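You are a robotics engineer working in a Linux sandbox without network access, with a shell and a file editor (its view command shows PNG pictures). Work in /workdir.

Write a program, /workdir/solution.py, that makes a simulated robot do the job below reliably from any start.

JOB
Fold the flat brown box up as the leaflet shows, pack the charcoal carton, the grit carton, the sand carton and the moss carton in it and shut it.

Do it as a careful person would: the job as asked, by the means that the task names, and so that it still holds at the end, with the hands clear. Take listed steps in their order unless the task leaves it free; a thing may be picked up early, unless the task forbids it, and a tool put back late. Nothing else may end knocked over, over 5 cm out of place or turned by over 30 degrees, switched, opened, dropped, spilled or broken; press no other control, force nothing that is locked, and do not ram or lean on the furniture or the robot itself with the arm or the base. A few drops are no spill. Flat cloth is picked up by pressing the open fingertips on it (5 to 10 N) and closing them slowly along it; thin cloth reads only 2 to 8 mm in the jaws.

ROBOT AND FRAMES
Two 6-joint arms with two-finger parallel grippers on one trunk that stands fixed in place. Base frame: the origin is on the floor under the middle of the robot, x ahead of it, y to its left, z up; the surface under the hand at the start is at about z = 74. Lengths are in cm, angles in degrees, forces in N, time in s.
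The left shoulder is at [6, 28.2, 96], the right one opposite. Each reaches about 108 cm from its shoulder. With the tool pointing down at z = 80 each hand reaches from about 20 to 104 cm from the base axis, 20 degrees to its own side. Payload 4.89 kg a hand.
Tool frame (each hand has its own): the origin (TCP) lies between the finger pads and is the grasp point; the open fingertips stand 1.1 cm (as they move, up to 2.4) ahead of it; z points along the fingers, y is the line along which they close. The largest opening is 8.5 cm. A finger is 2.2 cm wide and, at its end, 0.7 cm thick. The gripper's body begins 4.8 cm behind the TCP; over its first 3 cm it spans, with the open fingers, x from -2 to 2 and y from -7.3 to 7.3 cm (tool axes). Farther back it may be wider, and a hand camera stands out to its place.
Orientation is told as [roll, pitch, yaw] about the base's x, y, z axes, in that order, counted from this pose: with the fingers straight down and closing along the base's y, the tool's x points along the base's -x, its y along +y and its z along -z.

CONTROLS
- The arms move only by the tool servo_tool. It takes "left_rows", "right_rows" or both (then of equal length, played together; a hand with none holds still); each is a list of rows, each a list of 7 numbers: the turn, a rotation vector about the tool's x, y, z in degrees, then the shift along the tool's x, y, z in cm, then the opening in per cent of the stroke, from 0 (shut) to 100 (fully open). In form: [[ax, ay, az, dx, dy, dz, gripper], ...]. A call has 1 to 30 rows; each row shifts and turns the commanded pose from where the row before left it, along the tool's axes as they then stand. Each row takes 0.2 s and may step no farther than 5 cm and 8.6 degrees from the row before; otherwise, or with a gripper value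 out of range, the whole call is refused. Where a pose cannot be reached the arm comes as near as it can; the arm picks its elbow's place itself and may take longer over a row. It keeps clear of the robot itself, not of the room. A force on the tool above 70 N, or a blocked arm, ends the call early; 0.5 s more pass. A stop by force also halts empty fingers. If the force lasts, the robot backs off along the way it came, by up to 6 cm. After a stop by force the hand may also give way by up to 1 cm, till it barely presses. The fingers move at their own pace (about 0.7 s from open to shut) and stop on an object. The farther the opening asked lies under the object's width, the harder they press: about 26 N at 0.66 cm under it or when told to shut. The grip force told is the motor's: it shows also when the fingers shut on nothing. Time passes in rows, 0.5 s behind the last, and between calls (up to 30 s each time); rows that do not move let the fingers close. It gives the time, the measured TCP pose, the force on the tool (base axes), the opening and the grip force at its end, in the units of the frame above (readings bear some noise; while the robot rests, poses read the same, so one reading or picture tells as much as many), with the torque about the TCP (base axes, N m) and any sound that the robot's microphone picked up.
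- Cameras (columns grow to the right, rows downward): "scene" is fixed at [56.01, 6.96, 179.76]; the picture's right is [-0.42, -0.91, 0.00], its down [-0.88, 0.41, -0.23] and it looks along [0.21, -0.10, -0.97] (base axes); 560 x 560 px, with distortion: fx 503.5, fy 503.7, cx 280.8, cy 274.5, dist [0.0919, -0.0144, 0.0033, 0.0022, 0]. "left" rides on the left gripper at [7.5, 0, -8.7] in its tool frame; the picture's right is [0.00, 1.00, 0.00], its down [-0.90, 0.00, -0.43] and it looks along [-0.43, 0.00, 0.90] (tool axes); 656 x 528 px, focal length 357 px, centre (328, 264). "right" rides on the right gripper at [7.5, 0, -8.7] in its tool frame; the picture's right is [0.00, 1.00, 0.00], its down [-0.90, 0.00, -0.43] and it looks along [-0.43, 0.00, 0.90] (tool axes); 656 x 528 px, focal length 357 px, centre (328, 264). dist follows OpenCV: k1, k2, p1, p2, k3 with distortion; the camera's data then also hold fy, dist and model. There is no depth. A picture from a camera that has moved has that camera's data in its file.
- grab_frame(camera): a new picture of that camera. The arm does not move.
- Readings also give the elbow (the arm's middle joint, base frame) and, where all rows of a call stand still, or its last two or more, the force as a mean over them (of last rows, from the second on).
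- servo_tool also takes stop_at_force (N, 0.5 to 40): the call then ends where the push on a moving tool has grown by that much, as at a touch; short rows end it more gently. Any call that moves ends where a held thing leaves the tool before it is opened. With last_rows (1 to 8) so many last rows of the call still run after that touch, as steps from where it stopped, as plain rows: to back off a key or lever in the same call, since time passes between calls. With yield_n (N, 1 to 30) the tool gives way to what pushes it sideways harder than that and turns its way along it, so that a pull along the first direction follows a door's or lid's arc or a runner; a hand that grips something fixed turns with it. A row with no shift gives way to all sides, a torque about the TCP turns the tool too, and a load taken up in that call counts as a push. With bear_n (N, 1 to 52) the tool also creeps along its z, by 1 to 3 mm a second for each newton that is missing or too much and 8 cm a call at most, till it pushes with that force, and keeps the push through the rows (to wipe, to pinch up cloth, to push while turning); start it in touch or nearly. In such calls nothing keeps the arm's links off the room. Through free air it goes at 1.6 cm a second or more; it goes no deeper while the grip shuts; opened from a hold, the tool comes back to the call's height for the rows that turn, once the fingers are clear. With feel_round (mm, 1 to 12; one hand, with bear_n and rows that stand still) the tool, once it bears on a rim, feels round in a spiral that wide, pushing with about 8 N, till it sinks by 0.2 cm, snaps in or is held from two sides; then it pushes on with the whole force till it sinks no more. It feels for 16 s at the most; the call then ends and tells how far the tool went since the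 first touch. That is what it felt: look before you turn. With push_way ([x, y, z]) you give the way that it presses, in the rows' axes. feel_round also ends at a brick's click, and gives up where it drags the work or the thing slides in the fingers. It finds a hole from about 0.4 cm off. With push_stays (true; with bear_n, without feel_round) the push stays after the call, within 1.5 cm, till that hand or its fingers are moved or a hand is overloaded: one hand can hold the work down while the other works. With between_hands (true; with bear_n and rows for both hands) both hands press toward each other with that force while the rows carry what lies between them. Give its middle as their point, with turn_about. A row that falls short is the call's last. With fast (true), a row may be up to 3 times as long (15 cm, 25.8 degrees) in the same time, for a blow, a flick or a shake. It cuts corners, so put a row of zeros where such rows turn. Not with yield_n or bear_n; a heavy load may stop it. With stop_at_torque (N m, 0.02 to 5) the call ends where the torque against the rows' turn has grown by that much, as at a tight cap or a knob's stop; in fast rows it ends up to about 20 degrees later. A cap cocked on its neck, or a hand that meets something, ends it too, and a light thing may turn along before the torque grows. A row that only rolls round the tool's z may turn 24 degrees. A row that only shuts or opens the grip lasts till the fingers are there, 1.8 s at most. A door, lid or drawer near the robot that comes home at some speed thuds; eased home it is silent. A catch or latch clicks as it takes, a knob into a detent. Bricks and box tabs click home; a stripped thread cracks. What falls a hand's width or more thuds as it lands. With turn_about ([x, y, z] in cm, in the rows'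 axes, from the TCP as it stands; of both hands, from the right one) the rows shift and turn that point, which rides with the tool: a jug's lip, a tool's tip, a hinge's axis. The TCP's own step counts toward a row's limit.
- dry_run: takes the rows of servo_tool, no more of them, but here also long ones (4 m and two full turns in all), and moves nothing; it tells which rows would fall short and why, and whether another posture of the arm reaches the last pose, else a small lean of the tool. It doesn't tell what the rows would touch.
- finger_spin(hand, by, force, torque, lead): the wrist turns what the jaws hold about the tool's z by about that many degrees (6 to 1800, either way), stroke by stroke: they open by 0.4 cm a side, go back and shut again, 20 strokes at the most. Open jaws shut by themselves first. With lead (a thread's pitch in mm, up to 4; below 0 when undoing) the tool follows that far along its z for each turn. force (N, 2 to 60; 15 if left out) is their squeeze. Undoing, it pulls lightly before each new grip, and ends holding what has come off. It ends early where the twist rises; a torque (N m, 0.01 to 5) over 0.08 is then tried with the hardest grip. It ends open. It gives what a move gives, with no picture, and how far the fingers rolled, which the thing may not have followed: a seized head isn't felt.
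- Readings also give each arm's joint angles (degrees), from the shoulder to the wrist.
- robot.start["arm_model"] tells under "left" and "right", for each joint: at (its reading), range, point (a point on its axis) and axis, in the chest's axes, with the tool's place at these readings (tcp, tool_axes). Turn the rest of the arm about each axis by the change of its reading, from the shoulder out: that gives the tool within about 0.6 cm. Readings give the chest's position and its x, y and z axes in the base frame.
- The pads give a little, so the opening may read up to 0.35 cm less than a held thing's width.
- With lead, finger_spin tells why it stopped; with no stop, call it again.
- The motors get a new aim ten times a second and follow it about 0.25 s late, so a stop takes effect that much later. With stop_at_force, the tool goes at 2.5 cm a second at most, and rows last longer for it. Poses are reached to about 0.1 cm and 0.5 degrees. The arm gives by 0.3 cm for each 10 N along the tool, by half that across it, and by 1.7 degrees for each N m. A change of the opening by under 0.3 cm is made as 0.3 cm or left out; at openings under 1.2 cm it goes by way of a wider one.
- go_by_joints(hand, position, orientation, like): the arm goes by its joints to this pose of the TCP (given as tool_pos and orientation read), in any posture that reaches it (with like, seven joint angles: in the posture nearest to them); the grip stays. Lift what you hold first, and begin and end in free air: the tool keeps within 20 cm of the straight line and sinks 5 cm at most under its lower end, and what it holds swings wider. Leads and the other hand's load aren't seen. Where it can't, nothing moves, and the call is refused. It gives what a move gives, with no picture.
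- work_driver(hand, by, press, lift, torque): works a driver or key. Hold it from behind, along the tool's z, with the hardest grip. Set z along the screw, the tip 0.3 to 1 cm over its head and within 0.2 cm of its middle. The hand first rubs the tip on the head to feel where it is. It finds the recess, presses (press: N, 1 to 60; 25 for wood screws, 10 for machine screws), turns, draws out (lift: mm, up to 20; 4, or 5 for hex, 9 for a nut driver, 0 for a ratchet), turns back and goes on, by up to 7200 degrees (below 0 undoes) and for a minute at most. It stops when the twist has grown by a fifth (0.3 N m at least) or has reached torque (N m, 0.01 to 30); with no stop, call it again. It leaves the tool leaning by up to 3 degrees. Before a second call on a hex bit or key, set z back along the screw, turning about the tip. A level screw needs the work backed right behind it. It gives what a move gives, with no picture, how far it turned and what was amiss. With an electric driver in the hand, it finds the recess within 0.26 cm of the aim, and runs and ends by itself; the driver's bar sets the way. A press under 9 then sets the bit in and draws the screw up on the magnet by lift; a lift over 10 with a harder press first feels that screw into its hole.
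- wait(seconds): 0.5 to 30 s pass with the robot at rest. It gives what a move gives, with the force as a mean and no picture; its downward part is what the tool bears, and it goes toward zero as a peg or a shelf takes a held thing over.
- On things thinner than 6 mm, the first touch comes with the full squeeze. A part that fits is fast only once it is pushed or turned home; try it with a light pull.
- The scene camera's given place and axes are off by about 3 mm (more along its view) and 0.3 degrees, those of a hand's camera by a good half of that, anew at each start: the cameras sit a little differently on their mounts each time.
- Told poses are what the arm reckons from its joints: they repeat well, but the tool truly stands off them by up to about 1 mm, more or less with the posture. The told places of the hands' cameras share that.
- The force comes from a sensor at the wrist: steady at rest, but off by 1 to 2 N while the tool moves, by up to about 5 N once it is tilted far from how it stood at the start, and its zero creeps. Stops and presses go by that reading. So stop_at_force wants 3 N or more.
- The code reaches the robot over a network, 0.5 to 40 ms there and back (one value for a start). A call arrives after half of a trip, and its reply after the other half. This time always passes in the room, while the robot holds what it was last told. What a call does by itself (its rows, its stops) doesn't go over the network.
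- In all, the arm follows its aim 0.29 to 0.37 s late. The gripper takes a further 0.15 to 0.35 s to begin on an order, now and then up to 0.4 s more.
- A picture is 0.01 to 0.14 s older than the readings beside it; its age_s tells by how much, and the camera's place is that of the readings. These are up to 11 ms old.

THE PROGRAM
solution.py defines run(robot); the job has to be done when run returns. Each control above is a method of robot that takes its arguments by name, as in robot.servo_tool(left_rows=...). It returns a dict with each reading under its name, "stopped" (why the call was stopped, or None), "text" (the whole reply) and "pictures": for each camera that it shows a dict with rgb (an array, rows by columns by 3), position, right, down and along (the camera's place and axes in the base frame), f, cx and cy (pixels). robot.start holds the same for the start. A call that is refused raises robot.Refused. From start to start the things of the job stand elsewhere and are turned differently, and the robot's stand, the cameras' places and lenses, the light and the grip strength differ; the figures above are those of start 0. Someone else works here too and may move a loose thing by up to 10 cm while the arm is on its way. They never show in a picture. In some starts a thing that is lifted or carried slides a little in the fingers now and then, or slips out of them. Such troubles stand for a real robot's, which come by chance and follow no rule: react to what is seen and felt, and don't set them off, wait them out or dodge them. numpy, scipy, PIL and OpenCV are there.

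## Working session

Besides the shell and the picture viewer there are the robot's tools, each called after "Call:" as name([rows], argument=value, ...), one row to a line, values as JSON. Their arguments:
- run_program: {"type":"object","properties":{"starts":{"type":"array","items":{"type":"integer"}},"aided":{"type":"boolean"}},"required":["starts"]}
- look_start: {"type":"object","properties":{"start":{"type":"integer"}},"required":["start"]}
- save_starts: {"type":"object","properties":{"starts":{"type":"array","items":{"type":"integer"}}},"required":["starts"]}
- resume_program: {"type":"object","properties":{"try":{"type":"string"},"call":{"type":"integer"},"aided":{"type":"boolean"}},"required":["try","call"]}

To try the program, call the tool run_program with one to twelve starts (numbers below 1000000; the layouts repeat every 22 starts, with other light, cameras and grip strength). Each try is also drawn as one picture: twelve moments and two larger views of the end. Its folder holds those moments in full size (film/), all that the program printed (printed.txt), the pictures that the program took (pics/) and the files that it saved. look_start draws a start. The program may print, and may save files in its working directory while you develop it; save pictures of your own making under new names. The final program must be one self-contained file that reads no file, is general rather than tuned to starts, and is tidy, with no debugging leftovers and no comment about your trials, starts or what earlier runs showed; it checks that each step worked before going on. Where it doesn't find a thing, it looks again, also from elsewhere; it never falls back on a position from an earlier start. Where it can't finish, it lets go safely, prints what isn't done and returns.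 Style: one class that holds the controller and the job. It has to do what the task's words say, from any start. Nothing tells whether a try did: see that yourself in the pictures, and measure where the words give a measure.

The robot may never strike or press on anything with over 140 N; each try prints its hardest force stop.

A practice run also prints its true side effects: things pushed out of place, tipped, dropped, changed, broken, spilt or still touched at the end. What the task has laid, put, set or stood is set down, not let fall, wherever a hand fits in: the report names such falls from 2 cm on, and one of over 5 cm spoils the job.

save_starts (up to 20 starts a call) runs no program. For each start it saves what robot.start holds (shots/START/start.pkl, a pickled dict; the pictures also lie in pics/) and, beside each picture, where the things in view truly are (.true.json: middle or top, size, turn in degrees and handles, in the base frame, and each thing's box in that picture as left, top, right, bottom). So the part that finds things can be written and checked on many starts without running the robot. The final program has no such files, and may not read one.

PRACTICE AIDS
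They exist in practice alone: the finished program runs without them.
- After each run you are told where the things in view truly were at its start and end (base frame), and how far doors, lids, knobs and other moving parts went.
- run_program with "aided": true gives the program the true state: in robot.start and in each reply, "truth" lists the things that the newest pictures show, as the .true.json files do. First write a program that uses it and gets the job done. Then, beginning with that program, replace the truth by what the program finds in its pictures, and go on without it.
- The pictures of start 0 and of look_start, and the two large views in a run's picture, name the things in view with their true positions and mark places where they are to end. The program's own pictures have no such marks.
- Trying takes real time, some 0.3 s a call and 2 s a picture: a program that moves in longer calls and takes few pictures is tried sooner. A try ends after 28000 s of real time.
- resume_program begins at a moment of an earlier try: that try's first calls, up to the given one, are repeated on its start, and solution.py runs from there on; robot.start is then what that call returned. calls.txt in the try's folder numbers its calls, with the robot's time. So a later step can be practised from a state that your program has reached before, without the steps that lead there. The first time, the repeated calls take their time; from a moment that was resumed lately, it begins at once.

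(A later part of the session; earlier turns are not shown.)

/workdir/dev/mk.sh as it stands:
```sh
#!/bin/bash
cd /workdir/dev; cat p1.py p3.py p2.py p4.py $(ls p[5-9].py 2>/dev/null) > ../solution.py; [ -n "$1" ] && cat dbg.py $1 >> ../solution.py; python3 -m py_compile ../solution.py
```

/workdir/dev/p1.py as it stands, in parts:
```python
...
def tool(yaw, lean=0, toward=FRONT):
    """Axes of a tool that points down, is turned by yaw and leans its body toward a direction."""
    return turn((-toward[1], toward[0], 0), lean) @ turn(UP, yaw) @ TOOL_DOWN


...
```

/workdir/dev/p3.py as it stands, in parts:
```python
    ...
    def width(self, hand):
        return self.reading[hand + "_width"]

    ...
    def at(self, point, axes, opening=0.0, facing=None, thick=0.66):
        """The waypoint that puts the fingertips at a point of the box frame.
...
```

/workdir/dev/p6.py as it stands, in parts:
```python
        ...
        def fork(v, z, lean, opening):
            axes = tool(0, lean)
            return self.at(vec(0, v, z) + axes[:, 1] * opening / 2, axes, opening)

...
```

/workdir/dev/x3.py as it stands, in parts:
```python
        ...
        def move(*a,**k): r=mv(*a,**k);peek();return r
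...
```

```bash
cd /workdir/dev && cat p6.py
```

```text
    # ------------------------------------------------------------------ folding

    def pull_blank(self):
        """Slide the blank to where both hands reach all of it, its near side over the table's edge."""
        spots = np.array([(-1, 9, 0), (-1, -20, 0)])
        axes = tool(-60, 28, (-0.7, 0.7)), tool(60)
        for _ in range(8):
            if all(abs(self.bench - self.box) < (1.3, 1.8, 3)):
                return
            self.clear_bench()
            # The fingertips slip on the card, so they go farther than it should. It turns
            # only while it slides, so the way bends to the right by as much as it has to turn.
            travel = self.to_box(placed(spots, self.bench)) - spots
            travel *= min(1.25, 18 / np.linalg.norm(travel, axis=1).max())
            bend = turn(UP, -self.box[2]) @ vec(0, -min(6, 1.5 * max(0, abs(self.box[2]) - 2)))
            shares = np.linspace(0, 1, int(np.hypot(np.linalg.norm(travel, axis=1).max(), 2 * bend[1]) / 0.8) + 3)
            steps = [(0, z) for z in (1.5, 0.5, 0)] + [(s, -0.5) for s in shares] + [(1, z) for z in (-0.5, 0.5, 24, 24)]
            ways = [[self.at(spots[i] + (s - 0.1) * travel[i] + (1 - abs(2 * s - 1)) * bend + z * UP, axes[i], facing=UP)
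                     for s, z in steps] for i in (0, 1)]
            self.go_both(*[self.over(hand, way[0]) for hand, way in zip(HANDS, ways)])
            self.go_both(*ways)
            if not self.see_box(self.look(*CAMERAS), spread=35):
                self.find_things()
        raise RuntimeError("the blank could not be slid into reach")

    def pin(self, hold):
        """Hold the card down with one hand while the other finds out exactly where it lies."""
        hand, spot, _, point, view = HOLDS[hold]
        other = HANDS[1 - HANDS.index(hand)]
        for _ in range(3):
            if self.pressing == hold and apart(self.tip(hand), spot) < 1.5:
                return
            self.release()
            self.go(other, self.over(other, self.at(point, view), 20))
            self.press(hold)
            if not self.see_box(self.look(other, "scene")):
                break
        raise RuntimeError("the box was not found under the holding hand")

    def inspect(self, hand, v, names):
        """Look from above whether panels that were folded stand as they should."""
        self.go(hand, self.over(hand, self.at((-2, v, 19), tool(0))) + STAY)
        picture = self.look(hand)[0]
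        self.see_box([picture])
        fallen = [name for name in names if not self.stands(picture, name)]
        self.creases.update(dict.fromkeys(fallen, 0))
        if fallen:
            raise RuntimeError(f"the {' and the '.join(fallen)} did not stay up")

    def unfolded(self, names):
        return [name for name in names if self.creases.get(name) != 90]

    def crack(self, hand, crease, out, length, axes, push, angle):
        """Bend a flat panel part of the way up: push on its edge, and let friction carry the edge along."""
        def edge(r, z):
            return self.at(crease + r * out + z * UP, axes, facing=out)

        way = self.over(hand, edge(length + 0.7, 1), 8)
        for harder in (0, 2, 4):
            # The near edges overhang the table, and a push on the far ones bends the arm upward.
            start, depth = {-1: (-0.6, -0.6), 0: (-0.2, -0.2), 1: (-0.2, -0.4)}[out[0]]
            self.go(hand, way + [edge(length + 0.7, z) for z in (0.3, start, start)])
            zero, radius = self.force(hand) @ out, length - 0.03 * push
            for _ in range(5):
                self.go(hand, [edge(radius, depth)] * 2, step=0.4)
                missing, height = push + harder - (self.force(hand) @ out - zero), self.tip(hand)[2]
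                if missing < 2 and height < 0.06:
                    break
                radius -= np.clip(0.045 * missing, 0, 0.5)
                depth -= np.clip(height, 0, 0.3)
            arc = np.linspace(0, angle, angle // 4)[1:]
            self.go(hand, [edge(radius * cos(a), depth + (length - 0.3) * sin(a)) for a in arc])
            already_up = missing > push + harder - 2
            if already_up or self.force(hand) @ out - zero > 1.8:
                return
            way = [edge(length + 0.7, length)]
        raise RuntimeError("a panel's edge could not be lifted")

    def fold_over(self, name, along, push, end, dwell, drift=0.0):
        """Fold a flat panel far past upright with the right hand, so that it springs back to upright."""
        _, way, corners = PANELS[name]
        out, length, axes = vec(*way), max(d for d, _ in corners) - corners[0][0], tool(90)
        crease, radius = out * corners[0][0] + vec(0, along), 0.76 * length

        def on_face(a):
            up_face, normal = out * cos(a) + UP * sin(a), out * sin(a) - UP * cos(a)
            return self.at(crease + vec(0, drift, CARD / 2) + radius * up_face + CARD / 2 * normal, axes, facing=out)

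        self.crack("right", crease, out, length, axes, push, 57)
        laying = [on_face(a) for a in np.linspace(90, end, 10)]
        self.go("right", laying + STAY * dwell, step=0.8)
        self.go("right", laying[::-3] + [self.at(crease + 4 * out + vec(0, drift, radius + 0.5), axes, facing=out)], step=2)
        self.creases[name] = 90

    def raise_sides(self):
        sides = ("near side", "far side")
        self.pin("floor from the front")
        for name in self.unfolded(sides):
            self.fold_over(name, along=-1, push=18, end=183, dwell=30)
        self.creases.update({name: -44 for name in PANELS if name.endswith(" ear")})
        self.inspect("right", -17, sides)

    def fold_ear(self, hand, name, lean):
        """Sweep an ear inward round its upright crease, well past square."""
        parent, (_, end), _ = PANELS[name]
        side, axes, way = PANELS[parent][1][0], tool(0, lean, (0, end)), []
        for a in np.linspace(-55, 170, 19):
            along, normal = vec(-side * sin(a), end * cos(a)), vec(side * cos(a), end * sin(a))
            crease = vec(side * 8.75, end * 8.35, np.interp(a, (40, 90), (1.1, 2.5)))
            point = crease + np.interp(a, (30, 90), (4.8, 4)) * along + CARD / 2 * normal
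            way.append(self.at(point, axes, facing=normal, thick=1.25))
        self.go(hand, self.over(hand, way[0], 8))
        self.go(hand, way + STAY * 5, step=1.3)
        self.go(hand, way[:12:-2] + [(way[14][0] + 6 * UP, None, None)], step=2)
        self.creases[name] = 90

    def fold_ears(self):
        for hold, hand, end, lean, lookout in (("floor from the front", "right", "back", 12, -17),
                                               ("floor from the back", "left", "front", 24, 16)):
            ears = self.unfolded((f"far {end} ear", f"near {end} ear"))
            if ears:
                self.pin(hold)
                for name in ears:
                    self.fold_ear(hand, name, lean)
                self.inspect(hand, lookout, ears)

    def raise_front_wall(self):
        """Bend the front wall's free end off the table, lead the whole wall up by it, and back it from outside."""
        self.pin("floor from the back")
        for push, angle in ((17, 62), (12, 52)):
            self.crack("left", vec(0, 13.95), vec(*FRONT), 5.75, tool(0), push, angle)
        track = (15.9, 5.4), (14.5, 6.6), (12.9, 7.6), (11, 8.2), (8.5, 8.3), (11, 7.5), (11, 4)
        way = [self.at((0, v, z), tool(0), facing=FRONT) for v, z in track]
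        self.go("left", way + [self.at((0, 8.6, 4), tool(0, 18), facing=FRONT)] + STAY * 3, step=1)
        if self.force("left")[1] < 1.5:
            raise RuntimeError("the front wall did not come up")
        self.creases["front wall"] = 90

    def roll_front_wall(self):
        """Roll the inner wall down over the ears with one finger while the other backs the front wall.

        It stays down only once the wall's top is bent so far that the tabs scrape over the floor.
        """
        def fork(v, z, lean, opening):
            axes = tool(0, lean)
            return self.at(vec(0, v, z) + axes[:, 1] * opening / 2, axes, opening)

        if "inner wall" in self.creases:
            way = [fork(v, 7.3, 35, 6.0) for v in (11, 4)]
        else:
            way = [self.at((0, 8.7, z), tool(0, 18), facing=FRONT) for z in (4, 8.3)]
            way = [self.at((0, 17, 3), tool(0, 18))] * (not self.pressing) + way
            way += [fork(9.3, 8.2, 18, opening) for opening in np.linspace(0.4, 3.1, 7)]
            way += [fork(8.55 - 2.3 * sin(a) + 0.3 * cos(a), 5.6 + 2.6 * cos(a), 18, 3.1) for a in range(0, 90, 12)]
        if not self.pressing:
            self.pin("floor from the back")
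            self.go("left", self.over("left", way[0], 13))
        for _ in range(3):
            self.move(0.8, left=way + [fork(6.3, 5.4, 22, 3.0)])
            self.creases.update({"wall top": 90, "inner wall": 90})
            for step in ((6.2, 4.4, 12, 2.9), (5.6, 2.6, 0, 3.3), (6, 0.9, 0, 2.8)):
                self.move(0.35, left=[fork(*step)] * 3)
            widths = []
            for v in (7.8, 8.0, 8.2, 8.35, 8.5, 8.65):
                self.move(left=[self.at((0, v, 0.8), tool(0))] * 4)
                widths.append(self.width("left"))
                if v > 8.1 and widths[-1] < 1.1:
                    break
            if not 0.7 < widths[-1] < 1.1:
                raise RuntimeError("the inner wall did not come down against the front wall")
            if widths[0] > 1.2:
                return
            way = [fork(6, 0.9, 0, 2.8)] * 3 + [fork(5.8, 3.5, 5, 3.1), fork(6, 6, 30, 3.4)]

    def make_room_for_lid(self):
        """Slide the box leftward by its pinched front wall, so that both hands can get at the lid."""
        grip = self.tip("left")
        self.move(left=[self.at(grip, tool(0))])
        self.release()
        self.go("right", self.over("right", self.at((0, -16, 24), tool(90))))
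        goal = self.box = self.bench + (0.7, 10, 0)
        self.move(left=[self.at(grip + 0.05 * UP, tool(0))] + STAY, step=1.5)
        if not self.see_box(self.look("right", "scene")) or apart(self.box, goal) > 2.5:
            raise RuntimeError("the box did not come along")

    def lock_tabs(self):
        """Let go of the double wall and press on its top till both its tabs have clicked home."""
        self.press("back wall")
        self.move(left=[(None, None, 2.2)] + STAY)
        self.go("left", [self.at((0, 8.35, 6.8), tool(0), 2.2), (None, None, 0.0)] + STAY)
        if self.width("left") > 0.5:
            raise RuntimeError("the inner wall sprang up again")
        for u in (0, 4.7, -4.7, 0):
            self.go("left", [self.at((u, 8, z), tool(0)) for z in (6.6, 5.9, 5.6, 5.3, 5.1, 4.9, 4.9, 4.9)])
            self.go("left", [self.at((u, 8, 6.6), tool(0))])
            if self.clicks >= 2:
                return
        raise RuntimeError("the tabs did not click home")

    def finish_front_wall(self):
        self.roll_front_wall()
        self.make_room_for_lid()
        self.lock_tabs()

    def raise_back_wall(self):
        """Crease the back wall: it stays pinned to the table while the tray is stood up against it."""
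        def tray_at(angle, gap=-0.45):
            normal = vec(0, cos(angle), sin(angle))
            point = vec(0, -8.65, CARD / 2) + (17.45 + gap) * normal + 2.5 * vec(0, -sin(angle), cos(angle))
            return self.at(point, tool(0, 30), facing=normal)

        self.pin("back wall")
        self.go("left", [self.at((0, 12, 6.6), tool(0, 30)), tray_at(0, 1), tray_at(0, 0), tray_at(0)])
        self.go("left", [tray_at(a) for a in range(5, 96, 5)] + STAY * 15)
        stood = self.force("left")[2] > 4
        self.go("left", [tray_at(a) for a in range(90, 44, -5)])
        self.go("left", [tray_at(45, 2), tray_at(45, 8)])
        if not stood:
            raise RuntimeError("the back wall was not creased")
        self.creases["back wall"] = 22

    def fold_wings_and_flap(self):
        self.pin("lid")
        for name in self.unfolded(("near wing", "far wing")):
            self.fold_over(name, along=-22.5, push=15, end=174, dwell=5, drift=-3)
            self.go("right", [self.at((u, -32, 8), tool(90)) for u in (self.tip("right")[0], 13)])
        for name in self.unfolded(("flap",)):
            self.fold_over(name, along=0, push=15, end=155, dwell=5)
        self.inspect("right", -35, ("near wing", "far wing", "flap"))
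        self.release()
        self.go("left", [self.at((0, -10, 20), tool(0, 30))])
```

```bash
cd /workdir/dev && cat p7.py dbg.py x2.py ed.py res.py cl.sh last.sh
```

```text
    def shut(self):
        """Swing the lid over with the right hand; the left backs the box and then tucks the flap in."""
        def on_end(angle, lean):
            axes = tool(90, lean, BACK)
            end = vec(0, -13.5, 2.3) + 16 * vec(0, -cos(angle), sin(angle))
            return self.at(end + axes @ (1.1, 0, 2), axes)

        def on_lid(angle):
            wall = np.interp(angle, (22, 106, 135, 160), (24, 30, 62, 88))
            crease, normal = vec(0, -8.65 - 5.3 * cos(wall), CARD / 2 + 5.3 * sin(wall)), vec(0, -sin(angle), -cos(angle))
            point = crease + 12 * vec(0, -cos(angle), sin(angle)) + CARD / 2 * normal
            return self.at(point, tool(90, 30, BACK), facing=normal)

        def fence(v, z):
            return self.at((0, v, z), tool(-90, 45), 6.0, facing=FRONT)

        self.go_both(self.over("left", fence(10.5, 4.5)) + [fence(8.9, 4.5)],
                     self.over("right", self.at((0, -33, 2.5), tool(90)), 18))
        self.go("right", [on_end(*step) for step in ((7, 0), (14, 0), (22, 0), (32, 0), (42, 5), (52, 15), (62, 25))]
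                + [on_lid(a) for a in (70, 85, 100)], step=2)
        self.go("right", [on_lid(a) for a in (112, 124, 136, 148, 161.5)], step=1)
        self.go("left", [fence(10.5, 4.5), fence(10.5, 7.5), fence(7.1, 6.9)], step=1)
        self.go("right", [on_lid(168.5)], step=0.5)
        self.go("left", [fence(12, 7.5)])
        self.go("right", [on_lid(a) for a in (175, 182)] + STAY * 25, step=0.5)
        self.go("right", [on_lid(165)], step=0.7)
        pictures = self.survey()
        self.see_box(pictures)
        shapes = [{**self.creases, "back wall": wall, "lid": lid} for wall, lid in ((89, 91), (88, 85), (85, 72), (70, 50), (22, 0))]
        self.agree = [self.fit(pictures, "warmth", self.panels(shape).values(), self.box, (0.7, 0.4))[1] for shape in shapes]
        print(self.agree)

    # ------------------------------------------------------------------ the job

    def withdraw(self):
        """Leave whatever the hands hold or press where it is, and lift them clear."""
        self.release()
        for hand in HANDS:
            self.move(**{hand: [(None, None, min(STROKE, self.width(hand) + 1.2))] + STAY})
            self.move(**{hand: self.over(hand, (*self.aim[hand], None), 24)[:1]})

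    def attempt(self, step):
        """Do a step. After a setback, let go, see where things are now and try again."""
        for again in (False, True, True):
            try:
                if again and self.bench is not None:
                    self.find_things()
                    if not self.creases:
                        self.pull_blank()
                    if "front wall" not in self.creases:
                        self.clear_bench()
                step()
                return True
            except (RuntimeError, self.robot.Refused) as setback:
                print(f"Setback: {setback}.")
                self.withdraw()
        return False

    def work(self):
        steps = [
            ("finding the box and the cartons", self.get_bearings),
            ("sliding the blank into reach", self.pull_blank),
            ("raising the sides", self.raise_sides),
            ("folding the ears in", self.fold_ears),
            ("raising the front wall", self.raise_front_wall),
            ("rolling it over till its tabs click", self.finish_front_wall),
            ("raising the back wall", self.raise_back_wall),
            ("folding the wings and the flap in", self.fold_wings_and_flap),
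            ("packing the cartons", self.pack),
            ("shutting the lid", self.shut),
        ]
        for number, (_, step) in enumerate(steps):
            if not self.attempt(step):
                print(f"Not done: {', '.join(name for name, _ in steps[number:])}.")
                return
        print("The box is folded, packed and shut.")


def run(robot):
    BoxPacker(robot).work()

# ---------------- dev only
import sys,pickle,builtins,traceback
np.set_printoptions(precision=2,suppress=True,linewidth=200)
_f=open('log.txt','w')
def log(*a):
    _f.write(' '.join(map(str,a))+'\n');_f.flush()
def print(*a): log('PRINT',*a);builtins.print(*a)
class Spy:
    def __init__(s,r): s.r=r;s.start=r.start;s.Refused=r.Refused;s.T={};s.n=0;s.note(r.start);s.pics=[];s.job=None
    def note(s,r):
        t=r.get('truth') or []
        for x in (t if isinstance(t,list) else t['things']): s.T[x['name']]=x
    def hinges(s):
        b=s.T.get('flat brown box')
        if not b: return ''
        return f"true {b['centre']} {wrap(b['yaw']-180):.0f} tilt {b['tilt']} "+' '.join(''.join(w[0] for w in n[15:].split()).upper()+'=%.0f'%t['now'] for n,t in sorted(s.T.items()) if 'now' in t and 'box' in n and abs(t['now'])>1)
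    def where(s): return '>'.join(f'{f.name}:{f.lineno}' for f in traceback.extract_stack()[:-2] if f.filename==__file__ and f.name not in('move','go','go_both','run','<listcomp>','look','wrapped'))[-60:]
    def grab_frame(s,camera):
        r=s.r.grab_frame(camera=camera);s.n+=1;s.note(r);j=s.job
        s.pics.append(dict(n=s.n,cam=camera,where=s.where(),T=dict(s.T),box=j.box.copy(),creases=dict(j.creases),width={h:j.width(h) for h in HANDS},mat=(j.mat_near,j.mat_left),packed=dict(j.packed),mount=dict(j.mount_error),pressing=j.pressing,clicks=j.clicks,bench=j.bench,cartons=dict(j.cartons)))
        pickle.dump(s.pics,open('pics.pkl','wb'))
        return r
    def wait(s,**k): s.n+=1;return s.r.wait(**k)
    def servo_tool(s,**k):
        r=s.r.servo_tool(**k);s.n+=1;j=s.job;j.reading=r
        o=f"{s.n} t={r['time_s']:.0f} {s.where()}"
        for h in HANDS:
            if h+'_rows' in k: o+=f" {h[0]} {j.tip(h)} F{j.force(h).round(1)} w{j.width(h)}"
        if j.pressing and HOLDS[j.pressing][0]+'_rows' not in k: o+=f' pin{j.force(HOLDS[j.pressing][0]).round()}'.replace('.','')
        x=[l for l in r['text'].split('\n') if any(w in l for w in('heard','leant','short'))]
        log(o,r['stopped'] or '',*x)
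        return r
def _wrap(name,after):
    f=getattr(BoxPacker,name)
    def wrapped(s,*a,**k):
        r=f(s,*a,**k);after(s,r,*a);return r
    setattr(BoxPacker,name,wrapped)
_wrap('see_box',lambda s,r,*a:log('  BOX',r,s.box,s.robot.hinges()))
_wrap('see_cartons',lambda s,r,*a:log('  CARTONS',r,*[f"{k} {p}"+(f" e{p[:2]-s.robot.T[k+' carton']['centre'][:2]}" if k+' carton' in s.robot.T else '') for k,p in s.cartons.items()]))
_wrap('stands',lambda s,r,p,n:log('  STANDS',n,r,round(float(s.score),2)))
def make(robot):
    spy=Spy(robot);spy.job=BoxPacker(spy);return spy.job
def _peek(s,r,*a):
    if 'truth' in s.robot.start and s.pressing: s.robot.grab_frame(HOLDS[s.pressing][0]);log('  ==',s.robot.hinges())
for _n in ('raise_front_wall','roll_front_wall','lock_tabs','raise_back_wall'): _wrap(_n,_peek)
_wrap('inspect',lambda s,r,*a:log('  ==',s.robot.hinges()))
_wrap('calibrate',lambda s,r,*a:log('  CAL',s.box,*s.mount_error.values()))
def run(robot):
    c=make(robot)
    if type(robot).__name__=='Mock': robot.patch(c,globals())
    try: c.work()
    except Exception: log(traceback.format_exc());print('CRASH',traceback.format_exc()[-200:])
def sub(f,a,b):
    f='/workdir/dev/'+f;s=open(f).read();assert s.count(a)==1,(f,s.count(a),a);open(f,'w').write(s.replace(a,b))
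def method(f,name,text):
    import re
    f='/workdir/dev/'+f;s=open(f).read()
    m=re.search(r'(    @staticmethod\n)?    def '+name+r'\(.*?(?=^    def |^    @|^    # ---|\Z)',s,re.S|re.M);assert m,name
    open(f,'w').write(s[:m.start()]+(text.strip('\n')+'\n\n' if text.strip() else '')+s[m.end():])
# res.py RUN CALL  < body   -> builds solution.py that restores the state of that run at that call and runs body (c = job)
import sys,pickle,glob,os,numpy as np
d=sorted(glob.glob('/workdir/runs/*'+sys.argv[1]))[-1];n=int(sys.argv[2])
e=[p for p in pickle.load(open(d+'/pics.pkl','rb')) if p['n']<=n+1][-1]
box=e['box'];k=0
for l in open(d+'/log.txt'):
    w=l.split()
    if w and w[0].isdigit(): k=int(w[0])
    if k>n: break
    if w and w[0] in('BOX','CAL'): box=np.array(l[l.index('[')+1:l.index(']')].split(),float)
bench=e.get('bench');bench=np.array([box[0],box[1],0]) if bench is None else bench
st=dict(box=box,creases=e['creases'],mat_near=e['mat'][0],mat_left=e['mat'][1],packed=e['packed'],mount_error=e['mount'],pressing=e['pressing'],clicks=e['clicks'],bench=bench,cartons=e.get('cartons',{}))
body=''.join('        '+l for l in sys.stdin)
open('x3.py','w').write(f'''
from numpy import array
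def run(robot):
    c=make(robot);c.__dict__.update({st!r})
    def peek(cam='right'): c.robot.grab_frame(cam);log('  ==',c.robot.hinges())
    try:
{body}
    except Exception: log(traceback.format_exc());print('CRASH',traceback.format_exc()[-200:])
''')
os.system('./mk.sh x3.py');print(os.path.basename(d),box,e['creases'],e['pressing'])
#!/bin/bash
cd /workdir/dev; ./last.sh $1 | sed -E 's/ (LBE|RBE|LFE|RFE|LS|RS)=-?[0-9]+//g; s/[a-z_]+:[0-9]+>//; s/== true \[.*\] -?[0-9]+//; s/ t=[0-9]+//; s/ pin\[[^]]*\]//' | tr '\n' '|'; echo
#!/bin/bash
# last.sh RUN  : compact log
cd /workdir; d=$(ls -d runs/*$1 | sort -V | tail -1); echo $d; sed -E -e 's/ [^ ]*>([^ >]*>[^ >]*) / \1 /; s/work:[0-9]+>//; s/ +/ /g; s/\[ /[/g; s/ \]/]/g; s/ w0.0//g; s/stopped in row ([0-9]+) \(([a-z])[a-z]+ hand\): /STOP\1\2 /; s/the force on the tool changed by as much.*/touch/; s/ LFE=90//;s/ RFE=90//;s/ LS=90//;s/ RS=90//;s/ FW=90//;s/ tilt 0//' $d/log.txt | cut -c1-200
```

```bash
cd /workdir/dev && python3 - <<'E'
from ed import *
s=open('p6.py').read()
a=s.index('        for _ in range(3):\n            self.move(0.8, left=way + [fork(6.3')
b=s.index('    def make_room_for_lid')
s=s[:a]+'''        self.move(0.8, left=way + [fork(6.3, 5.4, 22, 3.0)])
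        self.creases.update({"wall top": 90, "inner wall": 90})
        for step in ((6.2, 4.4, 12, 2.9), (5.6, 2.6, 0, 3.3), (6, 0.9, 0, 2.8)):
            self.move(0.35, left=[fork(*step)] * 3)
        for v in (7.8, 8.0, 8.2, 8.35, 8.5, 8.65):
            self.move(left=[self.at((0, v, 0.8), tool(0))] * 4)
            if v > 8.1 and self.width("left") < 1.1:
                break
        if not 0.7 < self.width("left") < 1.1:
            raise RuntimeError("the inner wall did not come down against the front wall")

'''+s[b:]
s=s.replace('''        """Roll the inner wall down over the ears with one finger while the other backs the front wall.

        It stays down only once the wall's top is bent so far that the tabs scrape over the floor.
        """''','''        """Roll the inner wall down over the ears with one finger while the other backs the front wall."""''')
open('p6.py','w').write(s)
E
cat mock.py allmock.sh; ./mk.sh x2.py; nproc; ls ../runs | tail -5
```

```text
import sys,os,json,importlib.util
from kin import *
from common import load,truth
class Mock:
    class Refused(Exception): pass
    def __init__(s,n):
        s.start=load(n);s.T=truth(n);s.start['truth']=list(s.T.values());s.F=min(t['centre'][1] for c in ['scene','left','right'] for t in json.load(open(f'/workdir/shots/{n}/pics/000_{c}.true.json'))['things'] if t['name']=='finial');s.n=0;s.t=0;s.st={};s.mock=True
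        if len(sys.argv)>3: s.T['flat brown box'].update(centre=[float(sys.argv[2]),float(sys.argv[3]),74.15],yaw=180)
        for h in('left','right'):
            s.st[h]=dict(p=np.array(s.start[h+'_tool_pos']),R=Rot.from_euler('xyz',s.start[h+'_orientation'],degrees=True).as_matrix()@R0,g=100,q=np.array(s.start[h+'_joint angles'])[IDX])
    def reply(s):
        r=dict(s.start,pictures={},time_s=round(s.t,1),text='')
        for h,d in s.st.items():
            r[h+'_tool_pos']=list(d['p']);r[h+'_orientation']=list(Rot.from_matrix(d['R']@R0).as_euler('xyz',degrees=True));r[h+'_width']=d['g']*.085
            q=list(d['q']);q.insert(2,0);r[h+'_joint angles']=q
        f=sys._getframe();seen=[]
        while f:
            n,L=f.f_code.co_name,f.f_locals
            if n=='raise_front_wall' and 'crack' not in seen and 'pin' not in seen: r['left_force']=[0,5,0]
            if n=='raise_back_wall': r['left_force']=[0,0,10]
            if n=='press': r[L['hand']+'_force']=[0,0,35]
            if n=='crack' and 'zero' in L: r[L['hand']+'_force']=list(L['out']*20)
            if n=='roll_front_wall' and 'v' in L: r['left_width']=.9
            if n=='pick' and 'position' in L: r[L['hand']+'_width']=L['span']
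            seen.append(n);f=f.f_back
        return r
    def servo_tool(s,left_rows=None,right_rows=None,**kw):
        s.n+=1;rows={h:r for h,r in(('left',left_rows),('right',right_rows)) if r};n=len(next(iter(rows.values())));assert 1<=n<=30 and all(len(r)==n for r in rows.values())
        worst=99;err=0;el=180;low=999;w5=1;wall=99;tab=99
        for i in range(n):
            for h in rows:
                r=np.array(rows[h][i]);d=s.st[h];assert np.linalg.norm(r[:3])<=8.6 and np.linalg.norm(r[3:6])<=5 and 0<=r[6]<=100,r
                d['p']=d['p']+d['R']@r[3:6];d['R']=d['R']@Rot.from_rotvec(r[:3],degrees=True).as_matrix();d['g']=r[6]
                d['q'],e=ik(h,d['p'],d['R'],d['q']);err=max(err,e);el=min(el,d['q'][2]);w5=min(w5,abs(np.sin(np.radians(d['q'][4]))))
            S={h:spheres(h,d['q'],d['g']) for h,d in s.st.items()}
            worst=min(worst,gap(S['left'],S['right']))
            wall=min(wall,(S['right'][:,1]-S['right'][:,3]).min()-s.F+111)
            for a in S.values():
                a=a[(a[:,3]>1.5)&(a[:,0]+a[:,3]>59)]
                if len(a): tab=min(tab,(a[:,2]-a[:,3]).min()-74)
            low=min(low,gap(S['left'],np.array([(x+5*(int(sys.argv[1]) in(4,7,16)),s.F+3.1,z,1) for x in(81.8,86.4,91,95.6) for z in range(75,90,2)])))
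        s.t+=.2*n+.5
        if worst<1.5 or err>.1 or el<16 or low<2.5 or w5<.3 or wall<3 or tab<.5:
            import traceback
            st=[f'{f.name}:{f.lineno}' for f in traceback.extract_stack()[3:-3] if f.name!='wrapped']
            print(f'call {s.n} {list(rows)} gap {worst:.1f} err {err:.1f} elbow {el:.0f} post {low:.1f} w5 {w5:.2f} wall {wall:.0f} tab {tab:.1f}',' '.join(st),[d['q'].round().tolist() for d in s.st.values()] if err>.1 else [d['p'].round().tolist() for d in s.st.values()] if worst<1.5 else '')
        return s.reply()
    def wait(s,seconds): s.t+=seconds;return s.reply()
    def grab_frame(s,camera): return dict(truth=s.start['truth'],pictures={camera:s.start['pictures'][camera]},stopped=None,text='')
    def patch(s,c,G):
        b=s.T['flat brown box'];S=dict(box=np.array([*b['centre'][:2],G['wrap'](b['yaw']-180)]));C={k[:-7]:np.array([*t['centre'][:2],t['yaw']]) for k,t in s.T.items() if 'carton' in k}
        s.c=c;c.look=lambda *a:[None]*len(a);c.calibrate=lambda p:0
        c.mat_near=66.5 if int(sys.argv[1]) in(4,7,16) else 61.8;c.mat_left=s.F-8.3
        def see_box(p,spread=0):
            if c.bench is None: c.box=S['box']
            elif spread==35: c.box=c.box+.8*(c.bench-c.box)
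            return True
        def see_cartons(p): c.cartons={k:v.copy() for k,v in C.items() if k not in c.packed};return True
        c.see_box=see_box;c.see_cartons=see_cartons;c.fit_carton=lambda p,q:(q,0,1)
        f=c.shift_carton
        def shift(n,g,goal): f(n,g,goal);s.notes.append(f"{n[:2]}:{g[0][0]}{np.degrees(np.arcsin(g[1][2,0])):.0f}"+('L' if g[2]>5 else '')+('' if c.in_box(goal) else f'>({goal[0]:.0f},{goal[1]:.0f})'));C[n]=np.array(goal)
        c.shift_carton=shift;s.notes=[];c.clicks=2
        for k,v in dict(fit=lambda *a:(a[3],99,1),stands=lambda *a,**k:True,hide_packed=lambda p:p).items(): setattr(c,k,v)
if __name__=='__main__':
    os.makedirs('/tmp/mock',exist_ok=True);os.chdir('/tmp/mock')
    sp=importlib.util.spec_from_file_location('sol','/workdir/solution.py');m=importlib.util.module_from_spec(sp);sp.loader.exec_module(m)
    r=Mock(int(sys.argv[1]));m.run(r);print(sys.argv[1],'calls',r.n,'t',round(r.t),*r.notes)
for n in $(seq 0 21); do echo $n; done | xargs -P2 -I{} sh -c 'python3 mock.py {} > /tmp/mock_{}.txt 2>&1'; for n in $(seq 0 21); do grep -v -E "The box is|99, 99| calls " /tmp/mock_$n.txt | cut -c1-170 | tail -4 | sed "s/^/$n: /"; done
2
039_start4
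040_start4
041_start4
042_start4
043_start4
```

Call:
run_program(starts=[2,4,8,19], aided=true)

```text
start 2: the program ran to its end; ended at 243 s after 127 calls; force stops 0; side effects: none; picture: runs/044_start2/film.png
truly, at the start (base frame, cm): flat brown box middle [75.2, -25.1, 74.1], turned 150.0 degrees; charcoal carton middle [87.4, 7.7, 75.0], turned 85.0 degrees; flat brown box inside top [75.2, -25.2, 74.3], turned 150.0 degrees; grit carton middle [66.8, 1.7, 75.0], turned 25.0 degrees; sand carton middle [98.0, -3.0, 75.0], turned -178.0 degrees; moss carton middle [97.1, 10.1, 75.0], turned -1.0 degrees; flat brown box lid middle [64.2, -44.3, 74.1], turned to -0.0 degrees (shut 90.0, open 0.0); flat brown box left lid wing middle [73.0, -49.7, 74.1], turned to 0.0 degrees (shut 90.0, open 0.0); flat brown box back wall middle [69.6, -34.9, 74.1], turned to -0.0 degrees (shut 90.0, open 0.0); flat brown box lid flap middle [59.1, -53.3, 74.1], turned to 0.0 degrees (shut 90.0, open 0.0); flat brown box right lid wing middle [55.2, -39.5, 74.1], turned to 0.0 degrees (shut 90.0, open 0.0); finial middle [68.2, 23.4, 75.4], turned -90.0 degrees; flat brown box left back ear middle [79.5, -40.5, 74.1], turned to 0.0 degrees (shut 90.0, open 0.0); finial middle [72.8, 23.4, 75.4], turned -90.0 degrees; finial middle [68.2, 28.0, 75.4], turned -90.0 degrees; flat brown box right back ear middle [59.8, -29.2, 74.1], turned to 0.0 degrees (shut 90.0, open 0.0)
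truly, at the end (base frame, cm): flat brown box middle [70.0, -28.9, 74.1], turned 179.0 degrees; charcoal carton middle [87.4, 7.7, 75.0], turned 85.0 degrees; flat brown box inside top [70.0, -29.1, 74.3], turned 179.0 degrees; grit carton middle [66.8, 6.9, 75.0], turned 25.0 degrees; sand carton middle [98.0, -3.0, 75.0], turned -178.0 degrees; moss carton middle [97.1, 10.1, 75.0], turned -1.0 degrees; flat brown box inner wall middle [70.3, -14.9, 80.7], turned to 22.7 degrees (shut 90.0, open 0.0); flat brown box wall top middle [70.3, -16.2, 78.0], turned to 1.4 degrees (shut 90.0, open 0.0); flat brown box left back ear middle [75.9, -37.4, 77.1], turned to 88.8 degrees (shut 90.0, open 0.0); flat brown box right back ear middle [63.8, -37.3, 77.1], turned to 86.7 degrees (shut 90.0, open 0.0); flat brown box front wall middle [70.3, -18.3, 76.0], turned to 43.3 degrees (shut 90.0, open 0.0); flat brown box right side middle [61.1, -28.8, 76.8], turned to 83.7 degrees (shut 90.0, open 0.0); flat brown box left side middle [79.0, -29.1, 76.8], turned to 83.3 degrees (shut 90.0, open 0.0); flat brown box left front ear middle [76.3, -20.7, 77.1], turned to 88.9 degrees (shut 90.0, open 0.0); flat brown box right front ear middle [64.2, -20.5, 77.1], turned to 89.2 degrees (shut 90.0, open 0.0); flat brown box back wall middle [69.8, -40.3, 74.2], turned to 0.1 degrees (shut 90.0, open 0.0)
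truly, parts that move: flat brown box lid turns from 90 (shut) to 0 (open) degrees: -0 at the start, -0.2 to -0 on the way, -0.1 at the end; flat brown box left lid wing turns from 90 (shut) to 0 (open) degrees: 0 at the start, 0 to 0.6 on the way, 0.5 at the end; flat brown box back wall turns from 90 (shut) to 0 (open) degrees: -0 at the start, -0 to 0.3 on the way, 0.1 at the end; flat brown box lid flap turns from 90 (shut) to 0 (open) degrees: 0 at the start, 0 to 0.3 on the way, 0.3 at the end; flat brown box right lid wing turns from 90 (shut) to 0 (open) degrees: 0 at the start, 0 to 0.9 on the way, 0.8 at the end; flat brown box left back ear turns from 90 (shut) to 0 (open) degrees: 0 at the start, -78.9 to 165.4 on the way, 88.8 at the end; flat brown box right back ear turns from 90 (shut) to 0 (open) degrees: 0 at the start, -78.9 to 167 on the way, 86.7 at the end; flat brown box left side turns from 90 (shut) to 0 (open) degrees: -0 at the start, -0 to 161.3 on the way, 83.3 at the end
Setback: the front wall did not come up.
Setback: the box was not found under the holding hand.
Setback: the box was not found under the holding hand.
Not done: raising the front wall, rolling it over till its tabs click, raising the back wall, folding the wings and the flap in, packing the cartons, shutting the lid.

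start 4: the program ran to its end; ended at 275 s after 131 calls; force stops 0; side effects: kit box lid is still touched; picture: runs/044_start4/film.png
truly, at the start (base frame, cm): flat brown box middle [82.4, -21.9, 74.2], turned -160.0 degrees; charcoal carton middle [79.7, 8.8, 75.0], turned -121.0 degrees; flat brown box inside top [82.5, -22.0, 74.3], turned -160.0 degrees; grit carton middle [90.8, 4.3, 75.0], turned -106.0 degrees; sand carton middle [90.4, 20.4, 75.0], turned -145.0 degrees; moss carton middle [99.8, 6.5, 75.0], turned 72.0 degrees; finial middle [73.2, 28.4, 75.4], turned -90.0 degrees; finial middle [73.2, 33.0, 75.4], turned -90.0 degrees; finial middle [77.8, 28.4, 75.4], turned -90.0 degrees; finial middle [77.8, 33.0, 75.4], turned -90.0 degrees; corner post middle [86.8, 31.5, 81.9], turned -90.0 degrees; corner post middle [91.4, 31.5, 81.9], turned -90.0 degrees; flat brown box right front ear middle [68.0, -15.1, 74.2], turned to 0.0 degrees (shut 90.0, open 0.0); flat brown box right side middle [71.8, -25.7, 74.2], turned to -0.0 degrees (shut 90.0, open 0.0); top frame middle [77.2, 47.2, 74.5], turned -90.0 degrees; corner post middle [96.0, 31.5, 81.9], turned -90.0 degrees
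truly, at the end (base frame, cm): flat brown box middle [75.0, -10.2, 77.3], turned -180.0 degrees; charcoal carton middle [79.7, 8.8, 75.0], turned -121.0 degrees; flat brown box inside top [75.0, -10.4, 77.4], turned -180.0 degrees; grit carton middle [90.8, 4.3, 75.0], turned -106.0 degrees; sand carton middle [90.4, 20.4, 75.0], turned -145.0 degrees; moss carton middle [99.8, 6.5, 75.0], turned 72.0 degrees; flat brown box lid middle [75.1, -31.7, 74.1], turned to 0.1 degrees (shut 90.0, open 0.0); flat brown box back wall middle [75.0, -20.9, 74.1], turned to 21.2 degrees (shut 90.0, open 0.0); flat brown box right lid wing middle [66.9, -32.1, 76.2], turned to 90.1 degrees (shut 90.0, open 0.0); flat brown box left lid wing middle [85.1, -32.0, 75.1], turned to 26.9 degrees (shut 90.0, open 0.0); flat brown box lid flap middle [75.1, -40.1, 76.3], turned to 83.2 degrees (shut 90.0, open 0.0); flat brown box right back ear middle [69.3, -19.0, 76.7], turned to 88.5 degrees (shut 90.0, open 0.0); flat brown box left back ear middle [80.7, -18.9, 76.7], turned to 88.3 degrees (shut 90.0, open 0.0); flat brown box right side middle [66.3, -11.2, 79.8], turned to 90.0 degrees (shut 90.0, open 0.0); flat brown box left side middle [83.6, -11.1, 79.8], turned to 90.0 degrees (shut 90.0, open 0.0); flat brown box inner wall middle [74.9, -3.8, 82.8], turned to 97.8 degrees (shut 90.0, open 0.0)
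truly, parts that move: flat brown box right front ear turns from 90 (shut) to 0 (open) degrees: 0 at the start, -43.5 to 164.7 on the way, 89.6 at the end; flat brown box right side turns from 90 (shut) to 0 (open) degrees: -0 at the start, -0.5 to 160.9 on the way, 90 at the end; flat brown box right back ear turns from 90 (shut) to 0 (open) degrees: -0 at the start, -78.2 to 167 on the way, 88.5 at the end; flat brown box right lid wing turns from 90 (shut) to 0 (open) degrees: -0 at the start, -0.1 to 167.5 on the way, 90.1 at the end; flat brown box back wall turns from 90 (shut) to 0 (open) degrees: -0.1 at the start, -0.2 to 90.7 on the way, 21.2 at the end; flat brown box inner wall turns from 90 (shut) to 0 (open) degrees: 0 at the start, 0 to 109.3 on the way, 97.8 at the end; flat brown box lid turns from 90 (shut) to 0 (open) degrees: 0.1 at the start, -1.5 to 4.9 on the way, 0.1 at the end; flat brown box wall top turns from 90 (shut) to 0 (open) degrees: -0 at the start, -0 to 97.6 on the way, 81.3 at the end
CRASH , 2] > solid[:, 2].max() - 0.01].reshape(2, 2, 3).mean(0)
                 ~~~~~~~~~~~~~~~~~~~~~~~~~~~~~~~~~~~~~~~~~~~~~~~~~~~~~^^^^^^^^^
ValueError: cannot reshape array of size 6 into shape (2,2,3)

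start 8: the program ran to its end; ended at 273 s after 144 calls; force stops 0; side effects: none; picture: runs/044_start8/film.png
truly, at the start (base frame, cm): flat brown box middle [75.6, -1.2, 74.1], turned -162.0 degrees; charcoal carton middle [71.0, 27.0, 75.0], turned 168.0 degrees; flat brown box inside top [75.7, -1.4, 74.3], turned -162.0 degrees; grit carton middle [85.0, 31.0, 75.0], turned -104.0 degrees; sand carton middle [101.7, 23.0, 75.0], turned -171.0 degrees; moss carton middle [91.0, 17.3, 75.0], turned 6.0 degrees; flat brown box right back ear middle [68.4, -15.5, 74.1], turned to 0.0 degrees (shut 90.0, open 0.0); flat brown box right lid wing middle [72.9, -25.8, 74.1], turned to 0.0 degrees (shut 90.0, open 0.0); flat brown box right side middle [64.9, -4.8, 74.1], turned to -0.0 degrees (shut 90.0, open 0.0); flat brown box back wall middle [79.2, -12.0, 74.1], turned to -0.0 degrees (shut 90.0, open 0.0); flat brown box lid middle [82.5, -22.3, 74.1], turned to 0.0 degrees (shut 90.0, open 0.0); finial middle [68.2, 43.4, 75.4], turned -90.0 degrees; corner post middle [81.8, 46.5, 81.9], turned -90.0 degrees; finial middle [68.2, 48.0, 75.4], turned -90.0 degrees; finial middle [72.8, 43.4, 75.4], turned -90.0 degrees; finial middle [72.8, 48.0, 75.4], turned -90.0 degrees
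truly, at the end (base frame, cm): flat brown box middle [69.8, 4.8, 74.4], turned -180.0 degrees; charcoal carton middle [71.0, 27.0, 75.0], turned 168.0 degrees; flat brown box inside top [69.8, 4.6, 74.6], turned -180.0 degrees; grit carton middle [85.0, 31.0, 75.0], turned -104.0 degrees; sand carton middle [101.7, 23.0, 75.0], turned -171.0 degrees; moss carton middle [91.0, 17.3, 75.0], turned 6.0 degrees; flat brown box inner wall middle [69.8, 14.8, 80.0], turned to 71.2 degrees (shut 90.0, open 0.0); flat brown box wall top middle [69.8, 17.0, 78.4], turned to 33.7 degrees (shut 90.0, open 0.0); flat brown box left back ear middle [75.6, -3.9, 77.4], turned to 81.4 degrees (shut 90.0, open 0.0); flat brown box left side middle [78.5, 4.9, 77.1], turned to 89.1 degrees (shut 90.0, open 0.0); flat brown box right back ear middle [64.1, -3.6, 77.4], turned to 87.5 degrees (shut 90.0, open 0.0); flat brown box right side middle [61.1, 4.9, 77.1], turned to 88.7 degrees (shut 90.0, open 0.0); flat brown box left front ear middle [75.6, 13.3, 76.9], turned to 88.6 degrees (shut 90.0, open 0.0); flat brown box front wall middle [69.8, 15.2, 76.1], turned to 49.7 degrees (shut 90.0, open 0.0); flat brown box right front ear middle [64.1, 13.3, 76.9], turned to 88.3 degrees (shut 90.0, open 0.0); flat brown box back wall middle [69.9, -6.5, 74.4], turned to -7.1 degrees (shut 90.0, open 0.0)
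truly, parts that move: flat brown box right back ear turns from 90 (shut) to 0 (open) degrees: 0 at the start, -78.9 to 164.8 on the way, 87.5 at the end; flat brown box right lid wing turns from 90 (shut) to 0 (open) degrees: 0 at the start, 0 to 0.5 on the way, 0.5 at the end; flat brown box right side turns from 90 (shut) to 0 (open) degrees: -0 at the start, -0.5 to 161.3 on the way, 88.7 at the end; flat brown box back wall turns from 90 (shut) to 0 (open) degrees: -0 at the start, -25.1 to 0.4 on the way, -7.1 at the end; flat brown box lid turns from 90 (shut) to 0 (open) degrees: 0 at the start, -0.2 to 24.6 on the way, 5.5 at the end; flat brown box front wall turns from 90 (shut) to 0 (open) degrees: -0 at the start, -0.1 to 91 on the way, 49.7 at the end; flat brown box wall top turns from 90 (shut) to 0 (open) degrees: -0 at the start, -0 to 60.4 on the way, 33.7 at the end; flat brown box inner wall turns from 90 (shut) to 0 (open) degrees: -0 at the start, -0 to 122.3 on the way, 71.2 at the end
Setback: the inner wall sprang up again.
Setback: the box was not found under the holding hand.
Setback: the box was not found under the holding hand.
Not done: rolling it over till its tabs click, raising the back wall, folding the wings and the flap in, packing the cartons, shutting the lid.

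start 19: the program ran to its end; ended at 305 s after 148 calls; force stops 0; side effects: kit box lid is still touched; picture: runs/044_start19/film.png
truly, at the start (base frame, cm): flat brown box middle [84.6, -5.8, 74.2], turned 158.0 degrees; charcoal carton middle [64.1, 4.2, 75.0], turned 83.0 degrees; flat brown box inside top [84.6, -6.0, 74.3], turned 158.0 degrees; grit carton middle [76.2, 22.7, 75.0], turned -15.0 degrees; sand carton middle [93.7, 24.8, 75.0], turned 40.0 degrees; moss carton middle [66.7, 25.7, 75.0], turned -156.0 degrees; flat brown box right lid wing middle [66.9, -22.9, 74.1], turned to -0.0 degrees (shut 90.0, open 0.0); flat brown box lid middle [76.5, -26.4, 74.1], turned to 0.1 degrees (shut 90.0, open 0.0); flat brown box lid flap middle [72.7, -36.0, 74.1], turned to -0.0 degrees (shut 90.0, open 0.0); flat brown box right back ear middle [70.0, -12.1, 74.2], turned to -0.0 degrees (shut 90.0, open 0.0); flat brown box back wall middle [80.5, -16.3, 74.2], turned to -0.1 degrees (shut 90.0, open 0.0); flat brown box left lid wing middle [86.0, -30.5, 74.1], turned to -0.0 degrees (shut 90.0, open 0.0); finial middle [68.2, 43.4, 75.4], turned -90.0 degrees; finial middle [72.8, 43.4, 75.4], turned -90.0 degrees; finial middle [68.2, 48.0, 75.4], turned -90.0 degrees; flat brown box left back ear middle [91.0, -20.4, 74.2], turned to -0.0 degrees (shut 90.0, open 0.0)
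truly, at the end (base frame, cm): flat brown box middle [70.0, 0.1, 77.7], turned -180.0 degrees; charcoal carton middle [74.2, 31.8, 75.0], turned 84.0 degrees; flat brown box inside top [70.0, -0.1, 77.8], turned -180.0 degrees; grit carton middle [76.2, 22.7, 75.0], turned -15.0 degrees; sand carton middle [93.7, 24.8, 75.0], turned 40.0 degrees; moss carton middle [66.7, 25.7, 75.0], turned -156.0 degrees; flat brown box lid middle [70.1, -21.2, 74.1], turned to 0.1 degrees (shut 90.0, open 0.0); flat brown box right lid wing middle [61.9, -21.6, 76.2], turned to 90.9 degrees (shut 90.0, open 0.0); flat brown box back wall middle [70.0, -10.4, 74.1], turned to 24.4 degrees (shut 90.0, open 0.0); flat brown box left lid wing middle [80.2, -21.5, 75.0], turned to 26.0 degrees (shut 90.0, open 0.0); flat brown box lid flap middle [70.2, -29.6, 76.3], turned to 83.4 degrees (shut 90.0, open 0.0); flat brown box right back ear middle [64.3, -8.7, 76.7], turned to 88.2 degrees (shut 90.0, open 0.0); flat brown box left back ear middle [75.8, -8.6, 76.7], turned to 88.0 degrees (shut 90.0, open 0.0); flat brown box right side middle [61.3, -1.0, 80.2], turned to 89.5 degrees (shut 90.0, open 0.0); flat brown box left side middle [78.7, -0.9, 80.2], turned to 89.5 degrees (shut 90.0, open 0.0); flat brown box inner wall middle [69.9, 6.2, 83.6], turned to 98.4 degrees (shut 90.0, open 0.0)
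truly, parts that move: flat brown box right lid wing turns from 90 (shut) to 0 (open) degrees: -0 at the start, -0.1 to 169.1 on the way, 90.9 at the end; flat brown box lid turns from 90 (shut) to 0 (open) degrees: 0.1 at the start, -1.3 to 5 on the way, 0.1 at the end; flat brown box lid flap turns from 90 (shut) to 0 (open) degrees: -0 at the start, -0 to 155.7 on the way, 83.4 at the end; flat brown box right back ear turns from 90 (shut) to 0 (open) degrees: -0 at the start, -78.8 to 166.7 on the way, 88.2 at the end; flat brown box back wall turns from 90 (shut) to 0 (open) degrees: -0.1 at the start, -0.2 to 91.1 on the way, 24.4 at the end; flat brown box left lid wing turns from 90 (shut) to 0 (open) degrees: -0 at the start, -0 to 54.8 on the way, 26 at the end; flat brown box left back ear turns from 90 (shut) to 0 (open) degrees: -0 at the start, -78.8 to 165.8 on the way, 88 at the end; flat brown box right front ear turns from 90 (shut) to 0 (open) degrees: 0 at the start, -78.9 to 165 on the way, 89.6 at the end
CRASH , 2] > solid[:, 2].max() - 0.01].reshape(2, 2, 3).mean(0)
                 ~~~~~~~~~~~~~~~~~~~~~~~~~~~~~~~~~~~~~~~~~~~~~~~~~~~~~^^^^^^^^^
ValueError: cannot reshape array of size 6 into shape (2,2,3)
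```

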